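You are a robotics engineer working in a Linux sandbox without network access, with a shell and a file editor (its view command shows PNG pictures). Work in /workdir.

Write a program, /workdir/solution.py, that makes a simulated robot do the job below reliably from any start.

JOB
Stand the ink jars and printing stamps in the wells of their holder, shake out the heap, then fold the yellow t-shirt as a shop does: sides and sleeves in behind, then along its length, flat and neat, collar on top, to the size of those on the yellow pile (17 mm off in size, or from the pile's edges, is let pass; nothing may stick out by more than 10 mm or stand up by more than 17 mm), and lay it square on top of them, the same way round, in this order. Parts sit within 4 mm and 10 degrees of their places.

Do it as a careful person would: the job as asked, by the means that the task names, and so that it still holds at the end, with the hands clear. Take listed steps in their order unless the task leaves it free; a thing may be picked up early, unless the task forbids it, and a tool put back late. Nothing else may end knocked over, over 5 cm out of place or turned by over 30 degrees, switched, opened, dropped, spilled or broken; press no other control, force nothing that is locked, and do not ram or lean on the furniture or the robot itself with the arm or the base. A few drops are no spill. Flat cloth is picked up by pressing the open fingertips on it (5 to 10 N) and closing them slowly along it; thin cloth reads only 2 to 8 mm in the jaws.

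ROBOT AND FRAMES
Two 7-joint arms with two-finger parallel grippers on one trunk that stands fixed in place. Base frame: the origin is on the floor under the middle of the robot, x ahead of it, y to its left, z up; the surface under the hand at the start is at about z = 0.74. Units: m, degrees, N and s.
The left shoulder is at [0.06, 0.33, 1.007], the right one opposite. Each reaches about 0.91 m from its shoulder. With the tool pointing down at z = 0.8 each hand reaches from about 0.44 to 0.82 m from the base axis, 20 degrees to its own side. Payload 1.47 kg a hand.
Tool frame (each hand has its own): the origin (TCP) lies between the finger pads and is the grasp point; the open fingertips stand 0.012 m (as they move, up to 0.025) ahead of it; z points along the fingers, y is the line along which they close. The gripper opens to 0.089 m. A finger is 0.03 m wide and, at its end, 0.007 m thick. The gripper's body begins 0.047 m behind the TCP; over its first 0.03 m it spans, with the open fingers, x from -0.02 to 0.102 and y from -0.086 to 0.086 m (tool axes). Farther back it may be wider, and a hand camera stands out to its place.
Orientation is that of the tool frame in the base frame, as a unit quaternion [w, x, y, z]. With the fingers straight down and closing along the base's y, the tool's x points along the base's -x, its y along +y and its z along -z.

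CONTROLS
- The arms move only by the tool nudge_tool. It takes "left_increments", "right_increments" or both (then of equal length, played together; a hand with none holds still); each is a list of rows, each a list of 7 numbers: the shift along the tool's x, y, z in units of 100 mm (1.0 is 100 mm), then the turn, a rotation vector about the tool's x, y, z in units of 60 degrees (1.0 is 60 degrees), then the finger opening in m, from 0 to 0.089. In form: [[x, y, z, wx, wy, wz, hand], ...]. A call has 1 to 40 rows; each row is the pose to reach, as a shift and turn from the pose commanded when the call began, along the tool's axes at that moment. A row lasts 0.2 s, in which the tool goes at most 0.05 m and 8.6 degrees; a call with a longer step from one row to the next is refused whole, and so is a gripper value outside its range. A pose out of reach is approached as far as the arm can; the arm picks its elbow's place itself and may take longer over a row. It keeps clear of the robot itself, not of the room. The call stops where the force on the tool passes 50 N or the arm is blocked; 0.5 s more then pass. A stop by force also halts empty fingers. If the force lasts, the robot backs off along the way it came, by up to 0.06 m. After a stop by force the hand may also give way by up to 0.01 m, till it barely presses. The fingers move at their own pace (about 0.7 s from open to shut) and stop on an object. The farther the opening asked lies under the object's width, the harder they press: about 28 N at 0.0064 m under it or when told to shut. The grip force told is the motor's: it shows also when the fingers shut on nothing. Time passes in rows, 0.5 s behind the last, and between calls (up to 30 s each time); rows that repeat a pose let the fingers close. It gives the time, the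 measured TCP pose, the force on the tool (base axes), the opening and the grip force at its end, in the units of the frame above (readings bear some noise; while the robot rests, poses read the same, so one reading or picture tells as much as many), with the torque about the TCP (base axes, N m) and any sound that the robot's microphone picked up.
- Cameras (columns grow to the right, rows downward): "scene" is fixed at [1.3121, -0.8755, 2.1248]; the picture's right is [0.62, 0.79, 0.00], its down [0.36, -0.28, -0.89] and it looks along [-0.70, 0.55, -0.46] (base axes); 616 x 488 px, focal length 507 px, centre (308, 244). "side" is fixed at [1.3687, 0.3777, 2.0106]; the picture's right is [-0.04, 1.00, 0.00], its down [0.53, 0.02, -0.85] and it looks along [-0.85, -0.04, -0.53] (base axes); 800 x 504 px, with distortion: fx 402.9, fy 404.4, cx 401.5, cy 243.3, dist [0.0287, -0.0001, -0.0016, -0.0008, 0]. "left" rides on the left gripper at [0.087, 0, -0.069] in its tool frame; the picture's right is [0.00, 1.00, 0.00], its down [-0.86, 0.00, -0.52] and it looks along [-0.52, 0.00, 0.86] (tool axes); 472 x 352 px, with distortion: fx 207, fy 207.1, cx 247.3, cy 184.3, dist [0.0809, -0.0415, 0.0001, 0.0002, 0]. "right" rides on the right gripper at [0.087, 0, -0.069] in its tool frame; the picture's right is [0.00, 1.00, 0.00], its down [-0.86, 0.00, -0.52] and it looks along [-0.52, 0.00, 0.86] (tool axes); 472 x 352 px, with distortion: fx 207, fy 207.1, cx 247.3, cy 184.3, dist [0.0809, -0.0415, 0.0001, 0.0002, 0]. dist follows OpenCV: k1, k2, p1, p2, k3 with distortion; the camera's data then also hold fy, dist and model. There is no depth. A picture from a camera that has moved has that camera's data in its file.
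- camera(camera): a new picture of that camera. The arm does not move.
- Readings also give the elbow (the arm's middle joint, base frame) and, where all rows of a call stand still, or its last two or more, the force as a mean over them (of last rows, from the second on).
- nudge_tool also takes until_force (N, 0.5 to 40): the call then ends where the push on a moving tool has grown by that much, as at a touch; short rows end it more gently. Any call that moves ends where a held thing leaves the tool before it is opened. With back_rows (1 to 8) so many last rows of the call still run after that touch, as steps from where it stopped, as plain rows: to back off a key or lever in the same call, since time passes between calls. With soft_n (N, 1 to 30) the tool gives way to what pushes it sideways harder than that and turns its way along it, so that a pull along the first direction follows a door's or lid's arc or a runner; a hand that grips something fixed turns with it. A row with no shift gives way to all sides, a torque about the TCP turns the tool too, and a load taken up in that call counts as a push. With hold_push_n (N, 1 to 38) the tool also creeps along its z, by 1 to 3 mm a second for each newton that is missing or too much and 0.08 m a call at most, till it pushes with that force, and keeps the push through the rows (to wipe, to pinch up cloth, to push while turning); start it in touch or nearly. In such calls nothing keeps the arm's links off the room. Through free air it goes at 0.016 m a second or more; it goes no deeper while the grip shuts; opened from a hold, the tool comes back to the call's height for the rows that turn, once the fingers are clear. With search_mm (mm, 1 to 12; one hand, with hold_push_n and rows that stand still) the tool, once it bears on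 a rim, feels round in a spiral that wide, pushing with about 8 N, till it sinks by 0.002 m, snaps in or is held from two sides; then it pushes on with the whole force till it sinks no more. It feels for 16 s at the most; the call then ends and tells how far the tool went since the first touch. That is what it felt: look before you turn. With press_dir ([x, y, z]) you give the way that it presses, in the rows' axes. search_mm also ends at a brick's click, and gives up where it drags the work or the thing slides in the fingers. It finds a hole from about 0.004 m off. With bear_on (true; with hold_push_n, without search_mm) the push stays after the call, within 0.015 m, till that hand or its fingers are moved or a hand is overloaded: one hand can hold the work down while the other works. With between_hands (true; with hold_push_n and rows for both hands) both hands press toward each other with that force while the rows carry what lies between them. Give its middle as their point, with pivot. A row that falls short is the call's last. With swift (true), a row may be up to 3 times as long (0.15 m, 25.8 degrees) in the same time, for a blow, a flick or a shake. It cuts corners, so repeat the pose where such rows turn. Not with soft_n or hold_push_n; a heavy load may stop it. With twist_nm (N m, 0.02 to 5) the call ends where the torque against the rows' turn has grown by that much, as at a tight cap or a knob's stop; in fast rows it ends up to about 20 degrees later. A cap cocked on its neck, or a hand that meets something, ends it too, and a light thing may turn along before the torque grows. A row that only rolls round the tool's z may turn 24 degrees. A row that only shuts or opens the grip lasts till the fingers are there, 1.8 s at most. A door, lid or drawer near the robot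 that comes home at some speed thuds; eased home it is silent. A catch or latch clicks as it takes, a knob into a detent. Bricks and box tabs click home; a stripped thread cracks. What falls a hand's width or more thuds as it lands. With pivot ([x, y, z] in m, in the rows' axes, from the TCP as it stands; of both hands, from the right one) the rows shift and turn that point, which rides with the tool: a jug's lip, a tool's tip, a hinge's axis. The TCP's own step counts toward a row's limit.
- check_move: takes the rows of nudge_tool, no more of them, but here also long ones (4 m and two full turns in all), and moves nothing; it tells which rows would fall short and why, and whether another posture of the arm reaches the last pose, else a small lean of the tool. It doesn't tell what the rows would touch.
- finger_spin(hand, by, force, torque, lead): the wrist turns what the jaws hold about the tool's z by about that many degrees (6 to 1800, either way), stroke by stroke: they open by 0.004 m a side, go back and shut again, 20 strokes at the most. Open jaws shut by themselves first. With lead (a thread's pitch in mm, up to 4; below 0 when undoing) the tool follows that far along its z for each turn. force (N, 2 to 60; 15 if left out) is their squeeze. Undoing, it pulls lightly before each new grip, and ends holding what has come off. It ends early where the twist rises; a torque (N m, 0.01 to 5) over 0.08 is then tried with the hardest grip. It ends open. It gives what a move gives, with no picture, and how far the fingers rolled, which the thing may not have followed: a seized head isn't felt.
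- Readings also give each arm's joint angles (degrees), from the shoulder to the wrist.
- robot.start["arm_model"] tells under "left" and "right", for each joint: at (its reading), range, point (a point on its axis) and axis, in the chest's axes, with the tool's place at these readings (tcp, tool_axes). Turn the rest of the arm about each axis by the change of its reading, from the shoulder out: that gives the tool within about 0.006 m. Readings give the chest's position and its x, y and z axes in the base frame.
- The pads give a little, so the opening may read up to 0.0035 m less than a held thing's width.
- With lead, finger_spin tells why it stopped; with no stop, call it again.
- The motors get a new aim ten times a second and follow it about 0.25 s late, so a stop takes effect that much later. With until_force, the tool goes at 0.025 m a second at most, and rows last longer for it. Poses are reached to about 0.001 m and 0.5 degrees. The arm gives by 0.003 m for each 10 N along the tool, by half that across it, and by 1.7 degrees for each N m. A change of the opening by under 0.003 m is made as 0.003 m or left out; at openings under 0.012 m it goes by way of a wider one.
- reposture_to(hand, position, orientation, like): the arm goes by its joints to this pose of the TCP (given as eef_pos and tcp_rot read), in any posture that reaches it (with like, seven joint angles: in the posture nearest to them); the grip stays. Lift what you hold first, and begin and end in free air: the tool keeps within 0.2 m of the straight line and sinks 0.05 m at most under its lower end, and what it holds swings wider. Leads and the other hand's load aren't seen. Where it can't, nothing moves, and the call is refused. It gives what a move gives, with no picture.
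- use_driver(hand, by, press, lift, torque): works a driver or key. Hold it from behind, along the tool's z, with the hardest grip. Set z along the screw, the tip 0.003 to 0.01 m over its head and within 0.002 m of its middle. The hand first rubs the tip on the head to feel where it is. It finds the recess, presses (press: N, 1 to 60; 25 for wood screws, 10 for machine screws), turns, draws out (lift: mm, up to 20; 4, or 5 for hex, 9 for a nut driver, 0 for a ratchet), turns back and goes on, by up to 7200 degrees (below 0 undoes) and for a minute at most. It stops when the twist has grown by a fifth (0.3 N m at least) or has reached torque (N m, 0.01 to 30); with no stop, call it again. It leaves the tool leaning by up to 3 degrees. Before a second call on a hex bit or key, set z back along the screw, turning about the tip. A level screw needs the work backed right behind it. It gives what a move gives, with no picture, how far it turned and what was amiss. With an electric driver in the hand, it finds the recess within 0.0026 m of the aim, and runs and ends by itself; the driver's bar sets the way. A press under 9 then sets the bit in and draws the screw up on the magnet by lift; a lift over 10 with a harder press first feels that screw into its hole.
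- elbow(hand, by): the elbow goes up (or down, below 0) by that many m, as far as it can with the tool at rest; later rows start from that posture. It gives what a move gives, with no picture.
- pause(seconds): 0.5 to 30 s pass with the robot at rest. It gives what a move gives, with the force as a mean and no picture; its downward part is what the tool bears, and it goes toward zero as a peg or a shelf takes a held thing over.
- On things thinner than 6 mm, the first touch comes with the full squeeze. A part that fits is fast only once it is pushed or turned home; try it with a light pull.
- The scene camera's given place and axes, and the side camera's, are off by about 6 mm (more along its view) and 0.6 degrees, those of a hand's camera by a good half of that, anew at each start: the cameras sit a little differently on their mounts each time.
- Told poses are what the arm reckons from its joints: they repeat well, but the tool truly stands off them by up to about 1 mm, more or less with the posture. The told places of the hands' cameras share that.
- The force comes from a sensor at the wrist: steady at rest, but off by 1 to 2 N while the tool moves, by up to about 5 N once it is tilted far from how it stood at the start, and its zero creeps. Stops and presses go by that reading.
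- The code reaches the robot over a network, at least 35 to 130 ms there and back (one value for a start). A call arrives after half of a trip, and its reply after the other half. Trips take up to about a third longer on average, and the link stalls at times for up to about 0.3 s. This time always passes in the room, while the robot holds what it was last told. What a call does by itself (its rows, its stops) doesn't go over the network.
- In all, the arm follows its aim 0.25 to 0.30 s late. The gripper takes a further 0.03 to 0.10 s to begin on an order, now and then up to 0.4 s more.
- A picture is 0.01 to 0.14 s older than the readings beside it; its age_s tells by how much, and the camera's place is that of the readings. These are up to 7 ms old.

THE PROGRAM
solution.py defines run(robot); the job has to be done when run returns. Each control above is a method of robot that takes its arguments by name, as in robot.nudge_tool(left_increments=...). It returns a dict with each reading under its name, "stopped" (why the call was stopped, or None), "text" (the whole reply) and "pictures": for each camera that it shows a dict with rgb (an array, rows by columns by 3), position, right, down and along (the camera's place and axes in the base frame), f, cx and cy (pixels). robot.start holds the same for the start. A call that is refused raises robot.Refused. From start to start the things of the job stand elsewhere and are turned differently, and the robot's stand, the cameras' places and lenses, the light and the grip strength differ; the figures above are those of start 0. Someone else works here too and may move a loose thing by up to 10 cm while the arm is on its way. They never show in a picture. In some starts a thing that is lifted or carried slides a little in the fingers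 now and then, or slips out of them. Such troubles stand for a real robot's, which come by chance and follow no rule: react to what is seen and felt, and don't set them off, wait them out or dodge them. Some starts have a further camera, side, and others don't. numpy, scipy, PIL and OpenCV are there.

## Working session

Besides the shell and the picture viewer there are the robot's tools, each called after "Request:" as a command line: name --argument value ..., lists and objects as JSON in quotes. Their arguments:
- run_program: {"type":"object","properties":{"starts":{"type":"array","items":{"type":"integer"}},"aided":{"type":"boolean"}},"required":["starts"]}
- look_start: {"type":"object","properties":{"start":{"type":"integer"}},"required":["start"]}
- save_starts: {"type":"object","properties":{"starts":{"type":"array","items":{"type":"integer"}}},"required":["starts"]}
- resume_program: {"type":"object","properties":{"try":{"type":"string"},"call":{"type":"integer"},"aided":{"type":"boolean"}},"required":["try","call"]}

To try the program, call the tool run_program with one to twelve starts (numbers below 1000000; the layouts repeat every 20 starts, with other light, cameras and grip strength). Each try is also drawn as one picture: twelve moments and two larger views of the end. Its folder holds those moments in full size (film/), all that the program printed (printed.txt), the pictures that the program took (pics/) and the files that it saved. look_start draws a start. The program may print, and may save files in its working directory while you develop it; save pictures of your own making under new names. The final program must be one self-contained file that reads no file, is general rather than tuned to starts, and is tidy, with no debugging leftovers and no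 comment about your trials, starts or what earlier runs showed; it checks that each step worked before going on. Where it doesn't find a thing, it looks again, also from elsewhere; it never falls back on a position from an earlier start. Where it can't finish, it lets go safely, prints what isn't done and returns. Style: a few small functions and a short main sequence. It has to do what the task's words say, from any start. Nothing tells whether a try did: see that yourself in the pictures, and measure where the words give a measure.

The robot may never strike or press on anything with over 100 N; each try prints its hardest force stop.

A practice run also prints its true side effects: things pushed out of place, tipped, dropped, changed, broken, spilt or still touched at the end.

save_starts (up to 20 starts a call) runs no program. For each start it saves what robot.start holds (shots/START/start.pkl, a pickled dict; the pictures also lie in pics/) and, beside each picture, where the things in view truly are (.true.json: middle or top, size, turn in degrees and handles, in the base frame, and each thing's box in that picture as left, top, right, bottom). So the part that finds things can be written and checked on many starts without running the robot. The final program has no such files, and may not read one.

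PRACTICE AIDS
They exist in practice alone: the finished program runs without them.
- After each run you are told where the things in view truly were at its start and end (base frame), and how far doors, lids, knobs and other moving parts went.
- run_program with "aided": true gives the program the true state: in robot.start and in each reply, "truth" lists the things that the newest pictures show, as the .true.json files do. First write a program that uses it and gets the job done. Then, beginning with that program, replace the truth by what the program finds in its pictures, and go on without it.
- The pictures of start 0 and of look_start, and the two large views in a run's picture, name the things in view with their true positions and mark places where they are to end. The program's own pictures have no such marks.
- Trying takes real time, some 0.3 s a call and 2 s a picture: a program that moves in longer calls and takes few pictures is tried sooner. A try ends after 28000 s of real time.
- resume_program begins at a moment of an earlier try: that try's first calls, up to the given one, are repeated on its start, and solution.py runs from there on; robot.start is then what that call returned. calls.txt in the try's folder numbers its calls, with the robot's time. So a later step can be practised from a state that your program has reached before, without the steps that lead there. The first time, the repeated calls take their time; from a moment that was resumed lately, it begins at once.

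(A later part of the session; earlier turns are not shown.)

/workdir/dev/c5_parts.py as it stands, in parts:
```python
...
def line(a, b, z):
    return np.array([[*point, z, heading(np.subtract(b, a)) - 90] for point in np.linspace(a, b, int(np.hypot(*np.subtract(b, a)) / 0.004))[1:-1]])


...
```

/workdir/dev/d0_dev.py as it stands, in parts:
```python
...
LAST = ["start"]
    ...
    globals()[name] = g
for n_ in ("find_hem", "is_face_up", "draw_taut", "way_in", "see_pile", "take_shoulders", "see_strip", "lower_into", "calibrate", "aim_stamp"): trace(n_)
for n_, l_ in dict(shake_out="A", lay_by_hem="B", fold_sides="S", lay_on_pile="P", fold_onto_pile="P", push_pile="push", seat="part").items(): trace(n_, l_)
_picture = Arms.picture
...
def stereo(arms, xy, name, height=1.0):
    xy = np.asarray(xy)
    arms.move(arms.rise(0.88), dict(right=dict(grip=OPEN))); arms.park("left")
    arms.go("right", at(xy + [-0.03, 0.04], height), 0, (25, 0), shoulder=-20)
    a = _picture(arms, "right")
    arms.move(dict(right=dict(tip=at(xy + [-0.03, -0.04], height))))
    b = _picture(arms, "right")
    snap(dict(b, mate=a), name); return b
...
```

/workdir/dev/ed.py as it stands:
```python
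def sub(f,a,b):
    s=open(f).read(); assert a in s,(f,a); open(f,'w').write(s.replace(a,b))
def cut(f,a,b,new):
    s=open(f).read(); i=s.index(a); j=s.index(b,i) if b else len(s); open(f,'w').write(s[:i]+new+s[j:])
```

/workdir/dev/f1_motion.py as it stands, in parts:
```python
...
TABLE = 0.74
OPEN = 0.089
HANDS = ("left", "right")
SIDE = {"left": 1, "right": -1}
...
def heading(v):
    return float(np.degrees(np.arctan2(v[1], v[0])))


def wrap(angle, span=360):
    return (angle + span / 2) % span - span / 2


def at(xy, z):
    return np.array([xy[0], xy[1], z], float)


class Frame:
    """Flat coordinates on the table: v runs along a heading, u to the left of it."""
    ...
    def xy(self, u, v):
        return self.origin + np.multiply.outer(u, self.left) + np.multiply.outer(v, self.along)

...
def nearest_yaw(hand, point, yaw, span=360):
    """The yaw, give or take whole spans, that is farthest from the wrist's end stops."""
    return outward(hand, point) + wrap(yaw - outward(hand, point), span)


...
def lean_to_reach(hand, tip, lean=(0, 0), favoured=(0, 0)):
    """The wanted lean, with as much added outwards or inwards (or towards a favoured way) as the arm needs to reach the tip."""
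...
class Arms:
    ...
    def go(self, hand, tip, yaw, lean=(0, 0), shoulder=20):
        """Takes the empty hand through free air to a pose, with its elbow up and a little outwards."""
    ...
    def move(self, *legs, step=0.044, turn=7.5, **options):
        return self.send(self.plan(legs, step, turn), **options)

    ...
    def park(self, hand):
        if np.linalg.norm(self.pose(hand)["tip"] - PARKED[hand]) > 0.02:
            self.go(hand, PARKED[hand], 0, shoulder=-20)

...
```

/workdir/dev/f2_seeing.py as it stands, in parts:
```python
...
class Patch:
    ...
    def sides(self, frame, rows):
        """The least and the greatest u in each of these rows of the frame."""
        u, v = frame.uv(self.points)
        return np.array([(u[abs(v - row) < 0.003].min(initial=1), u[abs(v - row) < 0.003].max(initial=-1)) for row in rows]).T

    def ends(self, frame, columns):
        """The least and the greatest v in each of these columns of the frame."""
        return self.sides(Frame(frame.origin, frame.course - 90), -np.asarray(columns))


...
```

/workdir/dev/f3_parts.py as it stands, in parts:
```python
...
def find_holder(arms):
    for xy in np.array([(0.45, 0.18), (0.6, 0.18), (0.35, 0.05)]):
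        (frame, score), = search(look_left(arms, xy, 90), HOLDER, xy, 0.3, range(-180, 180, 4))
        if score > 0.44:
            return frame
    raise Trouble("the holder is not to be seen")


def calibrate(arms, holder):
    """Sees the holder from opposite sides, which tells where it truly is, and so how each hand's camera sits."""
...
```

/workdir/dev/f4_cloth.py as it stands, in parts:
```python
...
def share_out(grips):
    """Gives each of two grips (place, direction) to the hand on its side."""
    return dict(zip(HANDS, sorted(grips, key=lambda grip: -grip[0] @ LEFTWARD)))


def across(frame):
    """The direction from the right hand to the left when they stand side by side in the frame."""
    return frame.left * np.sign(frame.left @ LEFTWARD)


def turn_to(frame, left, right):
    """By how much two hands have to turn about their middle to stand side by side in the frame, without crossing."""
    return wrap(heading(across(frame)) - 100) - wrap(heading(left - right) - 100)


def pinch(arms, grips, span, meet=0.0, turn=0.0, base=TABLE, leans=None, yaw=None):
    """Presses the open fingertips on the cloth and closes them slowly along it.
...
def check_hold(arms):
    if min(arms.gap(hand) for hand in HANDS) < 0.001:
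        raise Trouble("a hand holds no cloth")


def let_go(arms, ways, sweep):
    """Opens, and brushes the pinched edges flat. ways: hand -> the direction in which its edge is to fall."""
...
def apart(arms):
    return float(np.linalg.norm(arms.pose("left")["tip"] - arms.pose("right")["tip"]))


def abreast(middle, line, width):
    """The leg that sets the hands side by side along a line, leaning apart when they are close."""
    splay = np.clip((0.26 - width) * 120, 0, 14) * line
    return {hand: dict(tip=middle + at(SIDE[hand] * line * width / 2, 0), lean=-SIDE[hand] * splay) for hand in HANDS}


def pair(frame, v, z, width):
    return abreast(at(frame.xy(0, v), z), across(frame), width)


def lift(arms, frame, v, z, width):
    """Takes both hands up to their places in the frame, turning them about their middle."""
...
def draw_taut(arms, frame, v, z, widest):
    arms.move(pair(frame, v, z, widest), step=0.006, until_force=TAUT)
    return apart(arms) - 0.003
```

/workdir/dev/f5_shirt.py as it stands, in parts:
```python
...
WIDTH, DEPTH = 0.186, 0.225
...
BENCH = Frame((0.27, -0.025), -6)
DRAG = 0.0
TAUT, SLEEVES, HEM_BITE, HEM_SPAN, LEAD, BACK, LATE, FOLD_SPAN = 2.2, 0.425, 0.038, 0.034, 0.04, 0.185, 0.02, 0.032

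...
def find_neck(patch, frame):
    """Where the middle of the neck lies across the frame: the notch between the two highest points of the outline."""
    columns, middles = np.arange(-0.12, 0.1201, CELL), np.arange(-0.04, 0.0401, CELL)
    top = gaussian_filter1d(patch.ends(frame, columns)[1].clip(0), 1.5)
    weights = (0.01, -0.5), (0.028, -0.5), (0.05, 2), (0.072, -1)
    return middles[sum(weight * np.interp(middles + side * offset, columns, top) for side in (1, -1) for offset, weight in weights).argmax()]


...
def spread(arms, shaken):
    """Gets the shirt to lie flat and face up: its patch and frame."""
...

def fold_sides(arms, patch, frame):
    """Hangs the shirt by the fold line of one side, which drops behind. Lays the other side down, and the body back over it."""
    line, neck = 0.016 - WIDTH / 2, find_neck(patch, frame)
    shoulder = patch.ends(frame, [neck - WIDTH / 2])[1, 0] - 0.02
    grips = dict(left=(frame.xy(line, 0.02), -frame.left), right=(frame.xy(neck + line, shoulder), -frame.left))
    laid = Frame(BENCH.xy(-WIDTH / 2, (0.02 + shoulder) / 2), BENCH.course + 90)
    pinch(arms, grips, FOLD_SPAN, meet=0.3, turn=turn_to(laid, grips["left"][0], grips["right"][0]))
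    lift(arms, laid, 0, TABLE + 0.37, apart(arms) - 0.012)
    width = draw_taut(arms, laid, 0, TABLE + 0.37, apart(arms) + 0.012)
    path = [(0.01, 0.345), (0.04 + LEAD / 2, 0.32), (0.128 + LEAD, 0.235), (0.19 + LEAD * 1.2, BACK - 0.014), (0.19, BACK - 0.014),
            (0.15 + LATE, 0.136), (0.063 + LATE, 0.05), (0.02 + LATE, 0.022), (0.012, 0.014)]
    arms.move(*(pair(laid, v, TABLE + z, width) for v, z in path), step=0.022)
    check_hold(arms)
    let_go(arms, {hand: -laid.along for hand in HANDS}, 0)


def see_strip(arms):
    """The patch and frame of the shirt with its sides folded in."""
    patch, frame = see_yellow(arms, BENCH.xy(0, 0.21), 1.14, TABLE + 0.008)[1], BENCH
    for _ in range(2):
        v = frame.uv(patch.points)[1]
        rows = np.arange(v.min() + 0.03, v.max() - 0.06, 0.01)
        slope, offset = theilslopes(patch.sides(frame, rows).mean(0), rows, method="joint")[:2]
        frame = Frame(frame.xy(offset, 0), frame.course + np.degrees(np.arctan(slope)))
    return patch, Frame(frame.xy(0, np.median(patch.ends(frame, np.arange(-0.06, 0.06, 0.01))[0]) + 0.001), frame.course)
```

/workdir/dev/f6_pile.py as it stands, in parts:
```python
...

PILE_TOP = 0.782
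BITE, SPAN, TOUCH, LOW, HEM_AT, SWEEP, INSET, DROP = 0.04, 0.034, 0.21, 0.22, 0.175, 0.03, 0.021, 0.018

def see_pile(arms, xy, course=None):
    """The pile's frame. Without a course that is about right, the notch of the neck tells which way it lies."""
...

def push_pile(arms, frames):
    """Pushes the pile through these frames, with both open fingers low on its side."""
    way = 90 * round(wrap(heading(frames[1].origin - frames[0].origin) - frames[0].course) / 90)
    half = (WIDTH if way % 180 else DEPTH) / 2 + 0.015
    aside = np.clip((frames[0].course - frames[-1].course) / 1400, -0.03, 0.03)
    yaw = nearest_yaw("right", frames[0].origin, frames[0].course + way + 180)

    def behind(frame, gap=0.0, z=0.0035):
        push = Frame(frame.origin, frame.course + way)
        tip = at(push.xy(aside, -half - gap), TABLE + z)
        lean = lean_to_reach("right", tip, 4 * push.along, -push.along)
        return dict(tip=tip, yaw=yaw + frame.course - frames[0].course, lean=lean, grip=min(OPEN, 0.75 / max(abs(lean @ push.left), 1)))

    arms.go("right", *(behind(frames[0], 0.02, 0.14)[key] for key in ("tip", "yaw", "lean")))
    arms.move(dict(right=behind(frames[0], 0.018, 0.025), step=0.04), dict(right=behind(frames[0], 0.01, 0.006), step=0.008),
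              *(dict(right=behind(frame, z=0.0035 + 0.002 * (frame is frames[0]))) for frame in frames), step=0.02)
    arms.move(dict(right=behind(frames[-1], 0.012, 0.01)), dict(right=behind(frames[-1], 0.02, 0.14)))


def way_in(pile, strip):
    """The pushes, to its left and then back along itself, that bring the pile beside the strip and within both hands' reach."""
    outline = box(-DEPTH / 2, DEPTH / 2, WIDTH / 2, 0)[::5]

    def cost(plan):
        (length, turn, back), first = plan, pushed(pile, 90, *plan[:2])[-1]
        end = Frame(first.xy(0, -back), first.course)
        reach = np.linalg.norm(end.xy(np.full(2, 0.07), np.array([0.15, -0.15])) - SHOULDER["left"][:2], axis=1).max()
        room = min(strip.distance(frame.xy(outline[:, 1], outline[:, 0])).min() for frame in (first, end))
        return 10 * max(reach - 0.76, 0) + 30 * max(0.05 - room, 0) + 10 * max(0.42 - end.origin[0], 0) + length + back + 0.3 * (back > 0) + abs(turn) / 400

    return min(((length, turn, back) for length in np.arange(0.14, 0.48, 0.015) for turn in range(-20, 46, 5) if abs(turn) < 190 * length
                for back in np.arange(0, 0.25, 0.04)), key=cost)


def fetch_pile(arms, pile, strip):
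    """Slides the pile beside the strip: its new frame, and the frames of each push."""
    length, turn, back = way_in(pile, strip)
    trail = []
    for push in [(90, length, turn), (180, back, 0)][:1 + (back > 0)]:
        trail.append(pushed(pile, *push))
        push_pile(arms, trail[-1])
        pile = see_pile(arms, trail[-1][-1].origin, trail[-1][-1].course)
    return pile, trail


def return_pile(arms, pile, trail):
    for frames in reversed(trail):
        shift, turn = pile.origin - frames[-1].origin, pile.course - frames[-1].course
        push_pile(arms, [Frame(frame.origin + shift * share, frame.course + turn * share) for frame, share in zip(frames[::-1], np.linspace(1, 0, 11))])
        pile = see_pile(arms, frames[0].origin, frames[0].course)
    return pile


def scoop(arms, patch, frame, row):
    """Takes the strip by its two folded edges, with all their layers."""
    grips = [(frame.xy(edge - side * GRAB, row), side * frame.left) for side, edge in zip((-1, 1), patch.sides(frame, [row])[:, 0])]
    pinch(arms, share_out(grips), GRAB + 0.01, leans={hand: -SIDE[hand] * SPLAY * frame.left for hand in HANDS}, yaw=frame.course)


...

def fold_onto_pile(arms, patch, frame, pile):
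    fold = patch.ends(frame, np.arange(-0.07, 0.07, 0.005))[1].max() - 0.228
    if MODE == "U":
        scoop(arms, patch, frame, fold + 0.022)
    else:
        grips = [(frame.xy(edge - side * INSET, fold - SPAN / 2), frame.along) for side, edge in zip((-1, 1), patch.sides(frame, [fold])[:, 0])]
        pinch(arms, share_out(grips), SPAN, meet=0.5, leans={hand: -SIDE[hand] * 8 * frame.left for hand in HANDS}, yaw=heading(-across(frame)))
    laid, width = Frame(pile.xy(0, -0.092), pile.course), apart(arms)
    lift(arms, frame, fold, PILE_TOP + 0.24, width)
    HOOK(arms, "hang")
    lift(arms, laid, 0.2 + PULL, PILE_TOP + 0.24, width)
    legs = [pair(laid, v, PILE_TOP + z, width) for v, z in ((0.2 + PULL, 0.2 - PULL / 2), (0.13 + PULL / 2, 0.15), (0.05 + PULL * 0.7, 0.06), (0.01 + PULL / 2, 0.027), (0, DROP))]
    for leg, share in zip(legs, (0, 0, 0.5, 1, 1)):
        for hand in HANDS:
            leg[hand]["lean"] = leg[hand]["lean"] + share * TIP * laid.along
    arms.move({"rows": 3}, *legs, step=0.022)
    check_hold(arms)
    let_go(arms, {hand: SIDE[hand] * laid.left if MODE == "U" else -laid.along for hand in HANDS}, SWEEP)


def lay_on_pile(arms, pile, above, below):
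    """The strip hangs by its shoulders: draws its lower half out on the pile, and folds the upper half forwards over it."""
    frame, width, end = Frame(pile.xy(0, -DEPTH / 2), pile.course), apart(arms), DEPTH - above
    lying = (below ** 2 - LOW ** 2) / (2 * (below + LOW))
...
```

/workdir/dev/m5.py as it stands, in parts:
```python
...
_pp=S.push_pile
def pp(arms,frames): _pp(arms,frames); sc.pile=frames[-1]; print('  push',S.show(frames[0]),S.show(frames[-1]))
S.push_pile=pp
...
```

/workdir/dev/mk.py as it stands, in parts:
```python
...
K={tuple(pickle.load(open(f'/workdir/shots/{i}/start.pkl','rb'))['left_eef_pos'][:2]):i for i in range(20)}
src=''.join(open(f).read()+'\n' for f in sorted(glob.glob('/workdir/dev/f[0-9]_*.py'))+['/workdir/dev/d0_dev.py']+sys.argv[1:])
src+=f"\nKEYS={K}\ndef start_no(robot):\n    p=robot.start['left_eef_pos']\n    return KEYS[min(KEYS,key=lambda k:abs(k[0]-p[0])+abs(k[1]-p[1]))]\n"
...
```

View /workdir/v/a.png

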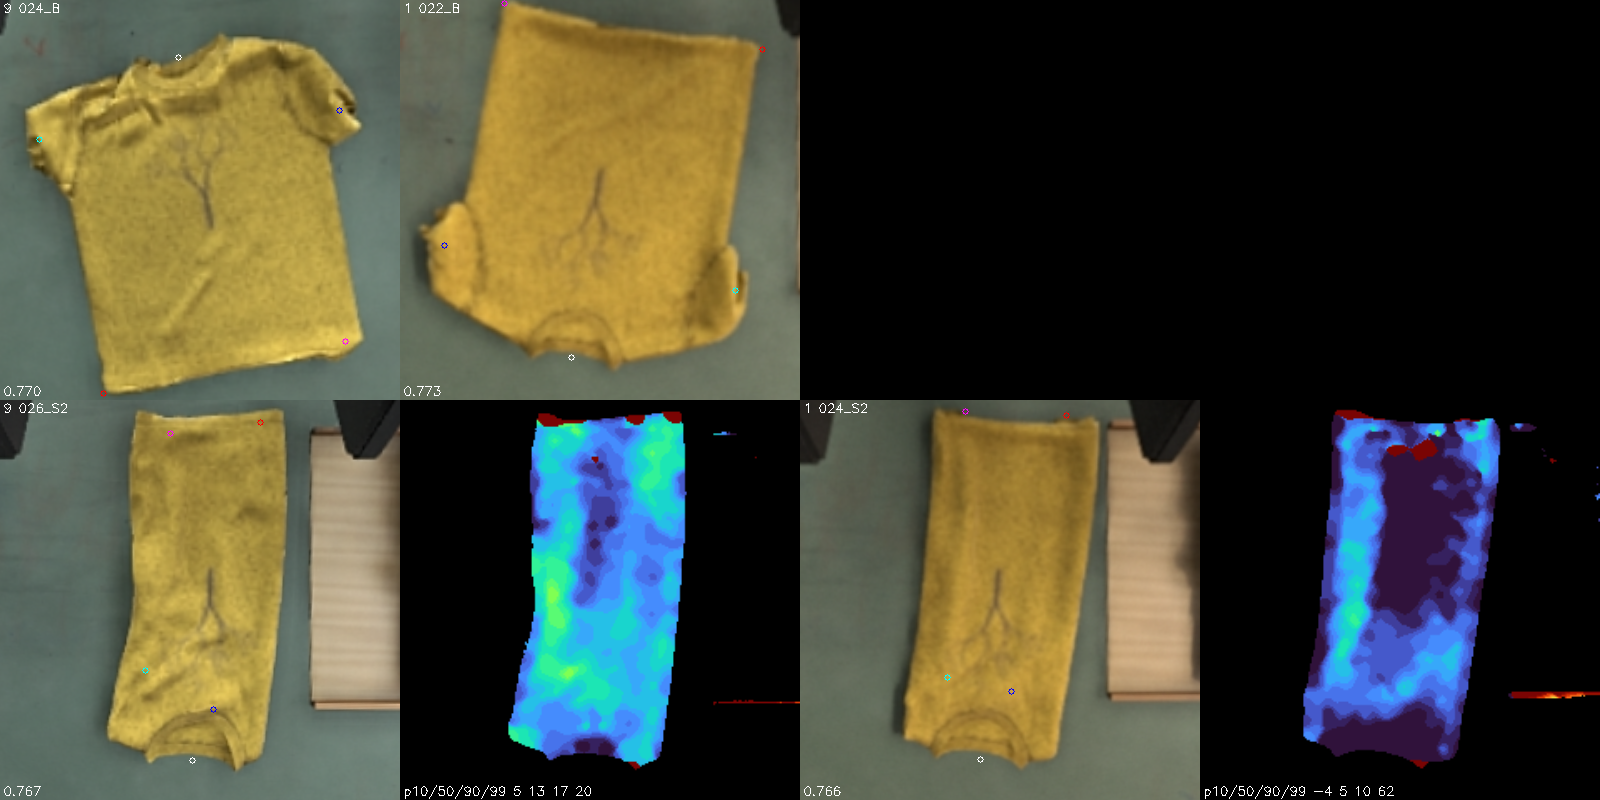

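```bash
cd /workdir/dev; mkdir -p old/017; cp f*.py e11.py old/017/; python3 - <<'E'
from ed import *
sub('f4_cloth.py','''    """The leg that sets the hands side by side along a line, leaning apart when they are close."""
    splay = np.clip((0.26 - width) * 120, 0, 14) * line
''','''    """The leg that sets the hands side by side along a line. They lean apart when they are close, or high and one behind the other."""
    splay = np.clip((0.26 - width) * 120, 0, 14) * line + [0, 30 * line[0] ** 2 * (middle[2] - TABLE)]
''')
cut('f5_shirt.py','def fold_sides','def see_strip','''def fold_sides(arms, patch, frame):
    """Hangs the shirt by the fold line of one side, which drops behind. Lays the other side down, and the body back over it.

    The shoulders are folded narrower than the hem, since the sleeves' weight widens them again later."""
    neck = find_neck(patch, frame)
    shoulder = patch.ends(frame, [neck + LINE[1] - 0.02])[1, 0] - 0.02
    grips = dict(left=(frame.xy(LINE[0], 0.02), -frame.left), right=(frame.xy(neck + LINE[1], shoulder), -frame.left))
    laid = Frame(BENCH.xy(-WIDTH / 2, (0.02 + shoulder) / 2), BENCH.course + 90)
    pinch(arms, grips, FOLD_SPAN, meet=0.3, turn=turn_to(laid, grips["left"][0], grips["right"][0]))
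    lift(arms, laid, 0, TABLE + 0.37, apart(arms) - 0.012)
    width = draw_taut(arms, laid, 0, TABLE + 0.37, apart(arms) + 0.012)
    legs = [pair(laid, v, TABLE + z, width) for v, z, wider in SIDE_FOLD]
    for leg, wider in zip(legs, SIDE_FOLD[:, 2]):
        for hand, share in zip(HANDS, WIDE):
            leg[hand]["tip"] += at(share * wider * laid.along, 0)
    arms.move(*legs, step=0.022)
    check_hold(arms)
    let_go(arms, {hand: -laid.along for hand in HANDS}, 0)


''')
sub('f5_shirt.py','''TAUT, SLEEVES, HEM_BITE, HEM_SPAN, LEAD, BACK, LATE, FOLD_SPAN = 2.2, 0.425, 0.038, 0.034, 0.04, 0.185, 0.02, 0.032''','''TAUT, SLEEVES, HEM_BITE, HEM_SPAN, FOLD_SPAN, LINE, WIDE = 2.2, 0.425, 0.034, 0.034, 0.038, (-0.075, -0.06), (0.8, 0.1)
SIDE_FOLD = np.array([(0.01, 0.345, 0), (0.05, 0.32, 0.01), (0.148, 0.235, 0.02), (0.214, 0.171, 0.024), (0.19, 0.171, 0),
                      (0.17, 0.136, -0.01), (0.083, 0.05, -0.01), (0.04, 0.022, -0.01), (0.012, 0.014, 0)])''')
sub('f6_pile.py','BITE, SPAN, TOUCH, LOW, HEM_AT, SWEEP, INSET, DROP = 0.04, 0.034, 0.21, 0.22, 0.175, 0.03, 0.021, 0.018','SPAN, INSET, DROP, PULL, TIP, FOLD, SPLAY = 0.056, 0.018, 0.014, 0.04, 30, 0.224, 8')
cut('f6_pile.py','def push_pile','def way_in','''def push_pile(arms, frames, slant):
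    """Pushes the pile through these frames, with both fingers low on its side. They close up when the hand has to lean sideways."""
    step, turn = frames[1].origin - frames[0].origin, frames[1].course - frames[0].course
    way = 90 * round(wrap(heading(step) - frames[0].course) / 90)
    half = (WIDTH if way % 180 else DEPTH) / 2 + 0.015
    aside = np.clip(-ASIDE * np.radians(turn) / np.linalg.norm(step), -0.03, 0.03)
    yaw = nearest_yaw("right", frames[0].origin, frames[0].course + way + 180)

    def behind(frame, gap=0.0, z=0.003):
        push = Frame(frame.origin, frame.course + way)
        tip = at(push.xy(aside, -half - gap), TABLE + z)
        lean = lean_to_reach("right", tip, slant * push.along)
        return dict(tip=tip, yaw=yaw + frame.course - frames[0].course, lean=lean, grip=np.clip(NARROW / max(abs(lean @ push.left), 1), 0.02, OPEN))

    arms.go("right", *(behind(frames[0], 0.02, 0.14)[key] for key in ("tip", "yaw", "lean")))
    arms.move(dict(right=behind(frames[0], 0.018, 0.025), step=0.04), dict(right=behind(frames[0], 0.01, 0.006), step=0.008),
              *(dict(right=behind(frame, z=0.003 + 0.002 * (frame is frames[0]))) for frame in frames), step=0.02)
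    arms.move(dict(right=behind(frames[-1], 0.012, 0.01)), dict(right=behind(frames[-1], 0.02, 0.14)))


''')
sub('f6_pile.py','PILE_TOP = 0.782','PILE_TOP, ASIDE, NARROW, SLANT = 0.782, 0.009, 0.42, 12')
sub('f6_pile.py','push_pile(arms, trail[-1])','push_pile(arms, trail[-1], 4)')
sub('f6_pile.py','np.linspace(1, 0, 11))])','np.linspace(1, 0, 11))], SLANT)')
cut('f6_pile.py','def scoop',None,'''def fold_onto_pile(arms, patch, frame, pile):
    """Lifts the strip by its fold line, so that both halves hang, and draws them out on the pile with the collar's half on top."""
    fold = patch.ends(frame, np.arange(-0.07, 0.07, 0.005))[1].max() - FOLD
    grips = [(frame.xy(edge - side * INSET, fold - SPAN / 2), frame.along) for side, edge in zip((-1, 1), patch.sides(frame, [fold])[:, 0])]
    pinch(arms, share_out(grips), SPAN, meet=0.5, leans={hand: -SIDE[hand] * SPLAY * frame.left for hand in HANDS}, yaw=heading(-across(frame)))
    laid, width = Frame(pile.xy(0, SPAN / 2 - 0.119), pile.course), apart(arms)
    lift(arms, frame, fold, PILE_TOP + 0.24, width)
    lift(arms, laid, 0.2 + PULL, PILE_TOP + 0.24, width)
    legs = [pair(laid, v, PILE_TOP + z, width) for v, z in ((0.2 + PULL, 0.2 - PULL / 2), (0.13 + PULL / 2, 0.15), (0.05 + PULL * 0.7, 0.06), (0.01 + PULL / 2, 0.027), (0, DROP))]
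    for leg, share in zip(legs, (0, 0, 0.5, 1, 1)):
        for hand in HANDS:
            leg[hand]["lean"] = leg[hand]["lean"] + share * TIP * laid.along
    arms.move({"rows": 3}, *legs, step=0.022)
    check_hold(arms)
    let_go(arms, {hand: -laid.along for hand in HANDS}, 0)


def pat_flat(arms, pile):
    arms.park("left")
    arms.go("right", at(pile.xy(-0.05, 0.07), 0.88), pile.course)
    places = pile.xy(0.05 * np.array([-1, 1, 1, -1, -1, 1]), np.repeat([0.07, -0.01, -0.088], 2))
    arms.move(*(dict(right=dict(tip=at(place, PILE_TOP + z), grip=0.05)) for place in places for z in (0.055, 0.011, 0.011, 0.055)), step=0.02)
''')
sub('d0_dev.py','"see_pile", "take_shoulders", ','"see_pile", ')
sub('d0_dev.py','lay_on_pile="P", ','')
E
cat > e12.py <<'E'
BASE = dict()
VARS = {16: dict(), 4: dict(INSET=.024), 7: dict(SPAN=.066), 8: dict(TAUT=3.2), 10: dict(INSET=.028, SPAN=.062), 0: dict(TIP=15, PULL=.025), 1: dict(TAUT=3.2, INSET=.024, SPAN=.066),
        2: dict(WIDE=(.5, .3)), 6: dict(SPLAY=2, INSET=.02), 12: dict(WIDE=(.8, -.2), PULL=.06), 14: dict(TIP=45, DROP=.01), 18: dict(TAUT=3.2, SPAN=.062, INSET=.022, DRAG=.03)}
def body(arms, n):
    globals().update({**BASE, **VARS.get(n, {})})
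    arms.park("right")
    holder = calibrate(arms, find_holder(arms))
    LAST[0] = "heap"
    fold_sides(arms, *spread(arms, False))
    patch, frame = see_strip(arms)
    LAST[0] = "pile0"
    pile, trail = fetch_pile(arms, see_pile(arms, np.array([0.55, -0.66])), patch)
    fold_onto_pile(arms, patch, frame, pile)
    pat_flat(arms, pile)
    stereo(arms, pile.origin, "P2", 1.04)
    pile = return_pile(arms, pile, trail)
    stereo(arms, pile.origin, "P3", 1.04)
E
python3 mk.py e12.py; sed -i 's/def pp(arms,frames): _pp(arms,frames)/def pp(arms,frames,s): _pp(arms,frames,s)/' m5.py; time python3 m5.py 0 1 9 3 2>&1 | cut -c1-200
```

```text
case 0
  push F(0.6451,-0.6995,-15.9) F(0.6516,-0.3090,14.1)
  push F(0.6541,-0.3082,14.0) F(0.4213,-0.3664,14.0)
  push F(0.4230,-0.3657,14.0) F(0.6541,-0.3082,14.0)
  push F(0.6562,-0.3074,14.0) F(0.6451,-0.6995,-15.9)
  time 239
case 1
  push F(0.5949,-0.7590,-1.1) F(0.4771,-0.3574,33.9)
  push F(0.4791,-0.3563,33.7) F(0.5949,-0.7590,-1.1)
  time 242
case 9
  push F(0.6924,-0.7187,-15.9) F(0.6810,-0.3003,19.1)
  push F(0.6833,-0.2994,19.1) F(0.4565,-0.3779,19.1)
  push F(0.4590,-0.3772,19.0) F(0.6833,-0.2994,19.1)
  push F(0.6856,-0.2987,19.0) F(0.6924,-0.7187,-15.9)
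  time 271
case 3
  push F(0.6588,-0.6414,-12.1) F(0.6565,-0.3090,12.9)
  push F(0.6588,-0.3084,12.8) F(0.4248,-0.3616,12.8)
  push F(0.4269,-0.3610,12.7) F(0.6588,-0.3084,12.8)
  push F(0.6611,-0.3078,12.8) F(0.6588,-0.6414,-12.1)
  time 266
real	0m14.271s
user	0m14.168s
sys	0m0.393s
```

Request:
run_program --starts '[16,4,7,8,10,0,1,2,6,12,14,18]' --aided true

```text
start 16: the program ran to its end; ended at 256 s after 109 calls; force stops 0; side effects: tee pile was pushed out of place; printed tee is still touched; picture: runs/018_start16/film.png
truly, at the start (base frame, m): fabric ink jar middle [0.315, 0.128, 0.775], turned -90.0 degrees; fabric ink jar middle [0.383, 0.14, 0.775], turned -90.0 degrees; fabric ink jar middle [0.451, 0.128, 0.775], turned -90.0 degrees; printing stamp middle [0.516, 0.133, 0.767], turned -90.0 degrees; printing stamp middle [0.572, 0.133, 0.767], turned -90.0 degrees; yellow t-shirt middle [0.323, -0.133, 0.772], its own corners (two of the hem, then the upper outer ends) [[0.244, -0.138, 0.741], [0.316, -0.129, 0.741], [0.372, -0.231, 0.741], [0.268, -0.056, 0.741]], the middle of its top edge [0.407, -0.155, 0.745], 21% lying open; ink holder middle [0.44, 0.246, 0.757], turned -90.0 degrees; ink board middle [0.44, 0.188, 0.748], turned -90.0 degrees
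truly, at the end (base frame, m): fabric ink jar middle [0.315, 0.128, 0.775], turned -90.0 degrees; fabric ink jar middle [0.383, 0.14, 0.775], turned -90.0 degrees; fabric ink jar middle [0.451, 0.128, 0.775], turned -90.0 degrees; printing stamp middle [0.516, 0.133, 0.767], turned -90.0 degrees; printing stamp middle [0.572, 0.133, 0.767], turned -90.0 degrees; yellow t-shirt middle [0.452, -0.385, 0.795], its own corners (two of the hem, then the upper outer ends) [[0.518, -0.313, 0.791], [0.581, -0.432, 0.788], [0.481, -0.34, 0.799], [0.488, -0.355, 0.787]], the middle of its top edge [0.559, -0.356, 0.783], 29% lying open; folded yellow t-shirt middle [0.466, -0.379, 0.771], turned -71.0 degrees; folded yellow t-shirt middle [0.474, -0.375, 0.75], turned -72.0 degrees
EXC Trouble('an arm fell short of its goal')

start 4: the program ran to its end; ended at 313 s after 137 calls; force stops 0; side effects: none; picture: runs/018_start4/film.png
truly, at the start (base frame, m): fabric ink jar middle [0.315, 0.128, 0.775], turned -90.0 degrees; fabric ink jar middle [0.383, 0.14, 0.775], turned -90.0 degrees; fabric ink jar middle [0.451, 0.128, 0.775], turned -90.0 degrees; printing stamp middle [0.516, 0.133, 0.767], turned -90.0 degrees; printing stamp middle [0.572, 0.133, 0.767], turned -90.0 degrees; yellow t-shirt middle [0.317, -0.151, 0.772], its own corners (two of the hem, then the upper outer ends) [[0.396, -0.147, 0.741], [0.324, -0.156, 0.741], [0.268, -0.053, 0.741], [0.372, -0.228, 0.741]], the middle of its top edge [0.233, -0.129, 0.745], 21% lying open; ink holder middle [0.44, 0.246, 0.757], turned -90.0 degrees; ink board middle [0.44, 0.188, 0.748], turned -90.0 degrees
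truly, at the end (base frame, m): fabric ink jar middle [0.315, 0.128, 0.775], turned -90.0 degrees; fabric ink jar middle [0.383, 0.14, 0.775], turned -90.0 degrees; fabric ink jar middle [0.451, 0.128, 0.775], turned -90.0 degrees; printing stamp middle [0.516, 0.133, 0.767], turned -90.0 degrees; printing stamp middle [0.572, 0.133, 0.767], turned -90.0 degrees; yellow t-shirt middle [0.595, -0.618, 0.792], its own corners (two of the hem, then the upper outer ends) [[0.68, -0.626, 0.789], [0.635, -0.712, 0.79], [0.64, -0.636, 0.796], [0.661, -0.646, 0.788]], the middle of its top edge [0.694, -0.681, 0.781], 31% lying open; ink holder middle [0.44, 0.246, 0.757], turned -90.0 degrees; ink board middle [0.44, 0.188, 0.748], turned -90.0 degrees

start 7: the program ran to its end; ended at 192 s after 85 calls; force stops 0; side effects: tee pile was pushed out of place; printed tee is still touched; picture: runs/018_start7/film.png
truly, at the start (base frame, m): fabric ink jar middle [0.315, 0.128, 0.775], turned -90.0 degrees; fabric ink jar middle [0.383, 0.14, 0.775], turned -90.0 degrees; fabric ink jar middle [0.451, 0.128, 0.775], turned -90.0 degrees; printing stamp middle [0.516, 0.133, 0.767], turned -90.0 degrees; printing stamp middle [0.572, 0.133, 0.767], turned -90.0 degrees; yellow t-shirt middle [0.317, -0.151, 0.772], its own corners (two of the hem, then the upper outer ends) [[0.396, -0.147, 0.741], [0.324, -0.156, 0.741], [0.268, -0.053, 0.741], [0.372, -0.228, 0.741]], the middle of its top edge [0.233, -0.129, 0.745], 21% lying open; ink holder middle [0.44, 0.246, 0.757], turned -90.0 degrees; ink board middle [0.44, 0.188, 0.748], turned -90.0 degrees
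truly, at the end (base frame, m): fabric ink jar middle [0.315, 0.128, 0.775], turned -90.0 degrees; fabric ink jar middle [0.383, 0.14, 0.775], turned -90.0 degrees; fabric ink jar middle [0.451, 0.128, 0.775], turned -90.0 degrees; printing stamp middle [0.516, 0.133, 0.767], turned -90.0 degrees; printing stamp middle [0.572, 0.133, 0.767], turned -90.0 degrees; yellow t-shirt middle [0.43, -0.395, 0.8], its own corners (two of the hem, then the upper outer ends) [[0.485, -0.34, 0.805], [0.538, -0.409, 0.792], [0.466, -0.352, 0.798], [0.489, -0.364, 0.793]], the middle of its top edge [0.527, -0.354, 0.779], 28% lying open; folded yellow t-shirt middle [0.421, -0.396, 0.771], turned -61.0 degrees; folded yellow t-shirt middle [0.418, -0.403, 0.75], turned -63.0 degrees
EXC Trouble('an arm fell short of its goal')

start 8: the program ran to its end; ended at 253 s after 108 calls; force stops 0; side effects: none; picture: runs/018_start8/film.png
truly, at the start (base frame, m): fabric ink jar middle [0.315, 0.128, 0.775], turned -90.0 degrees; fabric ink jar middle [0.383, 0.14, 0.775], turned -90.0 degrees; fabric ink jar middle [0.451, 0.128, 0.775], turned -90.0 degrees; printing stamp middle [0.516, 0.133, 0.767], turned -90.0 degrees; printing stamp middle [0.572, 0.133, 0.767], turned -90.0 degrees; yellow t-shirt middle [0.317, -0.151, 0.772], its own corners (two of the hem, then the upper outer ends) [[0.396, -0.147, 0.741], [0.324, -0.156, 0.741], [0.268, -0.053, 0.741], [0.372, -0.228, 0.741]], the middle of its top edge [0.233, -0.129, 0.745], 21% lying open; ink holder middle [0.44, 0.246, 0.757], turned -90.0 degrees; ink board middle [0.44, 0.188, 0.748], turned -90.0 degrees
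truly, at the end (base frame, m): fabric ink jar middle [0.315, 0.128, 0.775], turned -90.0 degrees; fabric ink jar middle [0.383, 0.14, 0.775], turned -90.0 degrees; fabric ink jar middle [0.451, 0.128, 0.775], turned -90.0 degrees; printing stamp middle [0.516, 0.133, 0.767], turned -90.0 degrees; printing stamp middle [0.572, 0.133, 0.767], turned -90.0 degrees; yellow t-shirt middle [0.649, -0.688, 0.793], its own corners (two of the hem, then the upper outer ends) [[0.717, -0.608, 0.79], [0.736, -0.707, 0.79], [0.696, -0.652, 0.796], [0.708, -0.68, 0.789]], the middle of its top edge [0.759, -0.652, 0.783], 30% lying open; folded yellow t-shirt middle [0.657, -0.691, 0.771], turned -71.0 degrees; folded yellow t-shirt middle [0.658, -0.69, 0.75], turned -72.0 degrees; ink holder middle [0.44, 0.246, 0.757], turned -90.0 degrees; ink board middle [0.44, 0.188, 0.748], turned -90.0 degrees

start 10: the program ran to its end; ended at 178 s after 79 calls; force stops 0; side effects: tee pile was pushed out of place; picture: runs/018_start10/film.png
truly, at the start (base frame, m): fabric ink jar middle [0.315, 0.128, 0.775], turned -90.0 degrees; fabric ink jar middle [0.383, 0.14, 0.775], turned -90.0 degrees; fabric ink jar middle [0.451, 0.128, 0.775], turned -90.0 degrees; printing stamp middle [0.516, 0.133, 0.767], turned -90.0 degrees; printing stamp middle [0.572, 0.133, 0.767], turned -90.0 degrees; yellow t-shirt middle [0.317, -0.151, 0.772], its own corners (two of the hem, then the upper outer ends) [[0.396, -0.147, 0.741], [0.324, -0.156, 0.741], [0.268, -0.053, 0.741], [0.372, -0.228, 0.741]], the middle of its top edge [0.233, -0.129, 0.745], 21% lying open; ink holder middle [0.44, 0.246, 0.757], turned -90.0 degrees; ink board middle [0.44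, 0.188, 0.748], turned -90.0 degrees
truly, at the end (base frame, m): fabric ink jar middle [0.315, 0.128, 0.775], turned -90.0 degrees; fabric ink jar middle [0.383, 0.14, 0.775], turned -90.0 degrees; fabric ink jar middle [0.451, 0.128, 0.775], turned -90.0 degrees; printing stamp middle [0.516, 0.133, 0.767], turned -90.0 degrees; printing stamp middle [0.572, 0.133, 0.767], turned -90.0 degrees; yellow t-shirt middle [0.485, -0.049, 0.747], its own corners (two of the hem, then the upper outer ends) [[0.266, 0.006, 0.742], [0.253, -0.078, 0.742], [0.599, -0.002, 0.746], [0.6, -0.105, 0.741]], the middle of its top edge [0.675, -0.081, 0.742], 53% lying open; folded yellow t-shirt middle [0.572, -0.34, 0.771], turned -54.0 degrees; folded yellow t-shirt middle [0.572, -0.344, 0.75], turned -55.0 degrees; ink holder middle [0.44, 0.246, 0.757], turned -90.0 degrees; ink board middle [0.44, 0.188, 0.748], turned -90.0 degrees
EXC Trouble('the left arm found no way: it found no way there; nothing moved')

start 0: the program ran to its end; ended at 299 s after 127 calls; force stops 0; side effects: none; picture: runs/018_start0/film.png
truly, at the start (base frame, m): fabric ink jar middle [0.315, 0.128, 0.775], turned -90.0 degrees; fabric ink jar middle [0.383, 0.14, 0.775], turned -90.0 degrees; fabric ink jar middle [0.451, 0.128, 0.775], turned -90.0 degrees; printing stamp middle [0.516, 0.133, 0.767], turned -90.0 degrees; printing stamp middle [0.572, 0.133, 0.767], turned -90.0 degrees; yellow t-shirt middle [0.323, -0.133, 0.772], its own corners (two of the hem, then the upper outer ends) [[0.244, -0.138, 0.741], [0.316, -0.129, 0.741], [0.372, -0.231, 0.741], [0.268, -0.056, 0.741]], the middle of its top edge [0.407, -0.155, 0.745], 21% lying open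; ink holder middle [0.44, 0.246, 0.757], turned -90.0 degrees; ink board middle [0.44, 0.188, 0.748], turned -90.0 degrees
truly, at the end (base frame, m): fabric ink jar middle [0.315, 0.128, 0.775], turned -90.0 degrees; fabric ink jar middle [0.383, 0.14, 0.775], turned -90.0 degrees; fabric ink jar middle [0.451, 0.128, 0.775], turned -90.0 degrees; printing stamp middle [0.516, 0.133, 0.767], turned -90.0 degrees; printing stamp middle [0.572, 0.133, 0.767], turned -90.0 degrees; yellow t-shirt middle [0.534, -0.176, 0.746], its own corners (two of the hem, then the upper outer ends) [[0.35, -0.006, 0.742], [0.35, -0.314, 0.742], [0.611, -0.416, 0.756], [0.615, 0.048, 0.747]], the middle of its top edge [0.529, -0.181, 0.746], 72% lying open; folded yellow t-shirt middle [0.56, -0.659, 0.771], turned -56.0 degrees; ink board middle [0.44, 0.188, 0.748], turned -90.0 degrees; folded yellow t-shirt middle [0.556, -0.661, 0.75], turned -58.0 degrees; type leaflet middle [0.909, 0.108, 0.873], turned -90.0 degrees; ink holder middle [0.44, 0.246, 0.757], turned -90.0 degrees
EXC Trouble('the shirt does not lie flat')

start 1: the program ran to its end; ended at 265 s after 120 calls; force stops 0; side effects: none; picture: runs/018_start1/film.png
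truly, at the start (base frame, m): fabric ink jar middle [0.315, 0.128, 0.775], turned -90.0 degrees; fabric ink jar middle [0.383, 0.14, 0.775], turned -90.0 degrees; fabric ink jar middle [0.451, 0.128, 0.775], turned -90.0 degrees; printing stamp middle [0.516, 0.133, 0.767], turned -90.0 degrees; printing stamp middle [0.572, 0.133, 0.767], turned -90.0 degrees; yellow t-shirt middle [0.323, -0.133, 0.772], its own corners (two of the hem, then the upper outer ends) [[0.244, -0.138, 0.741], [0.316, -0.129, 0.741], [0.372, -0.231, 0.741], [0.268, -0.056, 0.741]], the middle of its top edge [0.407, -0.155, 0.745], 21% lying open; ink holder middle [0.44, 0.246, 0.757], turned -90.0 degrees; ink board middle [0.44, 0.188, 0.748], turned -90.0 degrees
truly, at the end (base frame, m): fabric ink jar middle [0.315, 0.128, 0.775], turned -90.0 degrees; fabric ink jar middle [0.383, 0.14, 0.775], turned -90.0 degrees; fabric ink jar middle [0.451, 0.128, 0.775], turned -90.0 degrees; printing stamp middle [0.516, 0.133, 0.767], turned -90.0 degrees; printing stamp middle [0.572, 0.133, 0.767], turned -90.0 degrees; yellow t-shirt middle [0.591, -0.645, 0.793], its own corners (two of the hem, then the upper outer ends) [[0.637, -0.564, 0.789], [0.684, -0.652, 0.789], [0.624, -0.589, 0.796], [0.656, -0.606, 0.787]], the middle of its top edge [0.707, -0.606, 0.783], 32% lying open; ink holder middle [0.44, 0.246, 0.757], turned -90.0 degrees; ink board middle [0.44, 0.188, 0.748], turned -90.0 degrees

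start 2: the program ran to its end; ended at 259 s after 106 calls; force stops 0; side effects: none; picture: runs/018_start2/film.png
truly, at the start (base frame, m): fabric ink jar middle [0.315, 0.128, 0.775], turned -90.0 degrees; fabric ink jar middle [0.383, 0.14, 0.775], turned -90.0 degrees; fabric ink jar middle [0.451, 0.128, 0.775], turned -90.0 degrees; printing stamp middle [0.516, 0.133, 0.767], turned -90.0 degrees; printing stamp middle [0.572, 0.133, 0.767], turned -90.0 degrees; yellow t-shirt middle [0.317, -0.151, 0.772], its own corners (two of the hem, then the upper outer ends) [[0.396, -0.147, 0.741], [0.324, -0.156, 0.741], [0.268, -0.053, 0.741], [0.372, -0.228, 0.741]], the middle of its top edge [0.233, -0.129, 0.745], 21% lying open; ink holder middle [0.44, 0.246, 0.757], turned -90.0 degrees; ink board middle [0.44, 0.188, 0.748], turned -90.0 degrees
truly, at the end (base frame, m): fabric ink jar middle [0.315, 0.128, 0.775], turned -90.0 degrees; fabric ink jar middle [0.383, 0.14, 0.775], turned -90.0 degrees; fabric ink jar middle [0.451, 0.128, 0.775], turned -90.0 degrees; printing stamp middle [0.516, 0.133, 0.767], turned -90.0 degrees; printing stamp middle [0.572, 0.133, 0.767], turned -90.0 degrees; yellow t-shirt middle [0.573, -0.703, 0.793], its own corners (two of the hem, then the upper outer ends) [[0.68, -0.684, 0.787], [0.613, -0.777, 0.789], [0.651, -0.722, 0.79], [0.624, -0.753, 0.789]], the middle of its top edge [0.689, -0.705, 0.783], 31% lying open; ink holder middle [0.44, 0.246, 0.757], turned -90.0 degrees; ink board middle [0.44, 0.188, 0.748], turned -90.0 degrees

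start 6: the program ran to its end; ended at 213 s after 93 calls; force stops 0; side effects: tee pile was pushed out of place; picture: runs/018_start6/film.png
truly, at the start (base frame, m): fabric ink jar middle [0.315, 0.128, 0.775], turned -90.0 degrees; fabric ink jar middle [0.383, 0.14, 0.775], turned -90.0 degrees; fabric ink jar middle [0.451, 0.128, 0.775], turned -90.0 degrees; printing stamp middle [0.516, 0.133, 0.767], turned -90.0 degrees; printing stamp middle [0.572, 0.133, 0.767], turned -90.0 degrees; yellow t-shirt middle [0.323, -0.133, 0.772], its own corners (two of the hem, then the upper outer ends) [[0.244, -0.138, 0.741], [0.316, -0.129, 0.741], [0.372, -0.231, 0.741], [0.268, -0.056, 0.741]], the middle of its top edge [0.407, -0.155, 0.745], 21% lying open; ink holder middle [0.44, 0.246, 0.757], turned -90.0 degrees; ink board middle [0.44, 0.188, 0.748], turned -90.0 degrees
truly, at the end (base frame, m): fabric ink jar middle [0.315, 0.128, 0.775], turned -90.0 degrees; fabric ink jar middle [0.383, 0.14, 0.775], turned -90.0 degrees; fabric ink jar middle [0.451, 0.128, 0.775], turned -90.0 degrees; printing stamp middle [0.516, 0.133, 0.767], turned -90.0 degrees; printing stamp middle [0.572, 0.133, 0.767], turned -90.0 degrees; yellow t-shirt middle [0.487, -0.052, 0.75], its own corners (two of the hem, then the upper outer ends) [[0.285, 0.036, 0.742], [0.255, -0.078, 0.748], [0.594, -0.032, 0.745], [0.582, -0.107, 0.741]], the middle of its top edge [0.675, -0.081, 0.742], 49% lying open; folded yellow t-shirt middle [0.432, -0.386, 0.771], turned -62.0 degrees; ink holder middle [0.44, 0.246, 0.757], turned -90.0 degrees; ink board middle [0.44, 0.188, 0.748], turned -90.0 degrees
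EXC Trouble('the left arm found no way: it found no way there; nothing moved')

start 12: the program ran to its end; ended at 259 s after 109 calls; force stops 0; side effects: none; picture: runs/018_start12/film.png
truly, at the start (base frame, m): fabric ink jar middle [0.315, 0.128, 0.775], turned -90.0 degrees; fabric ink jar middle [0.383, 0.14, 0.775], turned -90.0 degrees; fabric ink jar middle [0.451, 0.128, 0.775], turned -90.0 degrees; printing stamp middle [0.516, 0.133, 0.767], turned -90.0 degrees; printing stamp middle [0.572, 0.133, 0.767], turned -90.0 degrees; yellow t-shirt middle [0.317, -0.151, 0.772], its own corners (two of the hem, then the upper outer ends) [[0.396, -0.147, 0.741], [0.324, -0.156, 0.741], [0.268, -0.053, 0.741], [0.372, -0.228, 0.741]], the middle of its top edge [0.233, -0.129, 0.745], 21% lying open; ink holder middle [0.44, 0.246, 0.757], turned -90.0 degrees; ink board middle [0.44, 0.188, 0.748], turned -90.0 degrees
truly, at the end (base frame, m): fabric ink jar middle [0.315, 0.128, 0.775], turned -90.0 degrees; fabric ink jar middle [0.383, 0.14, 0.775], turned -90.0 degrees; fabric ink jar middle [0.451, 0.128, 0.775], turned -90.0 degrees; printing stamp middle [0.516, 0.133, 0.767], turned -90.0 degrees; printing stamp middle [0.572, 0.133, 0.767], turned -90.0 degrees; yellow t-shirt middle [0.562, -0.743, 0.794], its own corners (two of the hem, then the upper outer ends) [[0.662, -0.695, 0.788], [0.656, -0.792, 0.791], [0.613, -0.705, 0.796], [0.618, -0.736, 0.786]], the middle of its top edge [0.674, -0.729, 0.783], 28% lying open; folded yellow t-shirt middle [0.571, -0.744, 0.771], turned -89.0 degrees; folded yellow t-shirt middle [0.572, -0.746, 0.75], turned -89.0 degrees; ink holder middle [0.44, 0.246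, 0.757], turned -90.0 degrees; ink board middle [0.44, 0.188, 0.748], turned -90.0 degrees

start 14: the program ran to its end; ended at 194 s after 87 calls; force stops 0; side effects: tee pile was pushed out of place; printed tee is still touched; picture: runs/018_start14/film.png
truly, at the start (base frame, m): fabric ink jar middle [0.315, 0.128, 0.775], turned -90.0 degrees; fabric ink jar middle [0.383, 0.14, 0.775], turned -90.0 degrees; fabric ink jar middle [0.451, 0.128, 0.775], turned -90.0 degrees; printing stamp middle [0.516, 0.133, 0.767], turned -90.0 degrees; printing stamp middle [0.572, 0.133, 0.767], turned -90.0 degrees; yellow t-shirt middle [0.317, -0.151, 0.772], its own corners (two of the hem, then the upper outer ends) [[0.396, -0.147, 0.741], [0.324, -0.156, 0.741], [0.268, -0.053, 0.741], [0.372, -0.228, 0.741]], the middle of its top edge [0.233, -0.129, 0.745], 21% lying open; ink holder middle [0.44, 0.246, 0.757], turned -90.0 degrees; ink board middle [0.44, 0.188, 0.748], turned -90.0 degrees
truly, at the end (base frame, m): fabric ink jar middle [0.315, 0.128, 0.775], turned -90.0 degrees; fabric ink jar middle [0.383, 0.14, 0.775], turned -90.0 degrees; fabric ink jar middle [0.451, 0.128, 0.775], turned -90.0 degrees; printing stamp middle [0.516, 0.133, 0.767], turned -90.0 degrees; printing stamp middle [0.572, 0.133, 0.767], turned -90.0 degrees; yellow t-shirt middle [0.444, -0.375, 0.802], its own corners (two of the hem, then the upper outer ends) [[0.512, -0.292, 0.783], [0.542, -0.41, 0.784], [0.488, -0.364, 0.791], [0.482, -0.341, 0.788]], the middle of its top edge [0.545, -0.353, 0.765], 28% lying open; folded yellow t-shirt middle [0.419, -0.38, 0.771], turned -69.0 degrees; folded yellow t-shirt middle [0.415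, -0.383, 0.75], turned -69.0 degrees
EXC Trouble('an arm fell short of its goal')

start 18: the program ran to its end; ended at 209 s after 87 calls; force stops 0; side effects: tee pile was pushed out of place; printed tee is still touched; picture: runs/018_start18/film.png
truly, at the start (base frame, m): fabric ink jar middle [0.315, 0.128, 0.775], turned -90.0 degrees; fabric ink jar middle [0.383, 0.14, 0.775], turned -90.0 degrees; fabric ink jar middle [0.451, 0.128, 0.775], turned -90.0 degrees; printing stamp middle [0.516, 0.133, 0.767], turned -90.0 degrees; printing stamp middle [0.572, 0.133, 0.767], turned -90.0 degrees; yellow t-shirt middle [0.317, -0.151, 0.772], its own corners (two of the hem, then the upper outer ends) [[0.396, -0.147, 0.741], [0.324, -0.156, 0.741], [0.268, -0.053, 0.741], [0.372, -0.228, 0.741]], the middle of its top edge [0.233, -0.129, 0.745], 21% lying open; ink holder middle [0.44, 0.246, 0.757], turned -90.0 degrees; ink board middle [0.44, 0.188, 0.748], turned -90.0 degrees
truly, at the end (base frame, m): fabric ink jar middle [0.315, 0.128, 0.775], turned -90.0 degrees; fabric ink jar middle [0.383, 0.14, 0.775], turned -90.0 degrees; fabric ink jar middle [0.451, 0.128, 0.775], turned -90.0 degrees; printing stamp middle [0.516, 0.133, 0.767], turned -90.0 degrees; printing stamp middle [0.572, 0.133, 0.767], turned -90.0 degrees; yellow t-shirt middle [0.445, -0.386, 0.795], its own corners (two of the hem, then the upper outer ends) [[0.493, -0.296, 0.792], [0.564, -0.405, 0.788], [0.482, -0.365, 0.798], [0.5, -0.343, 0.792]], the middle of its top edge [0.55, -0.345, 0.783], 31% lying open; folded yellow t-shirt middle [0.451, -0.383, 0.771], turned -59.0 degrees; folded yellow t-shirt middle [0.448, -0.389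, 0.75], turned -61.0 degrees
EXC Trouble('an arm fell short of its goal')
```

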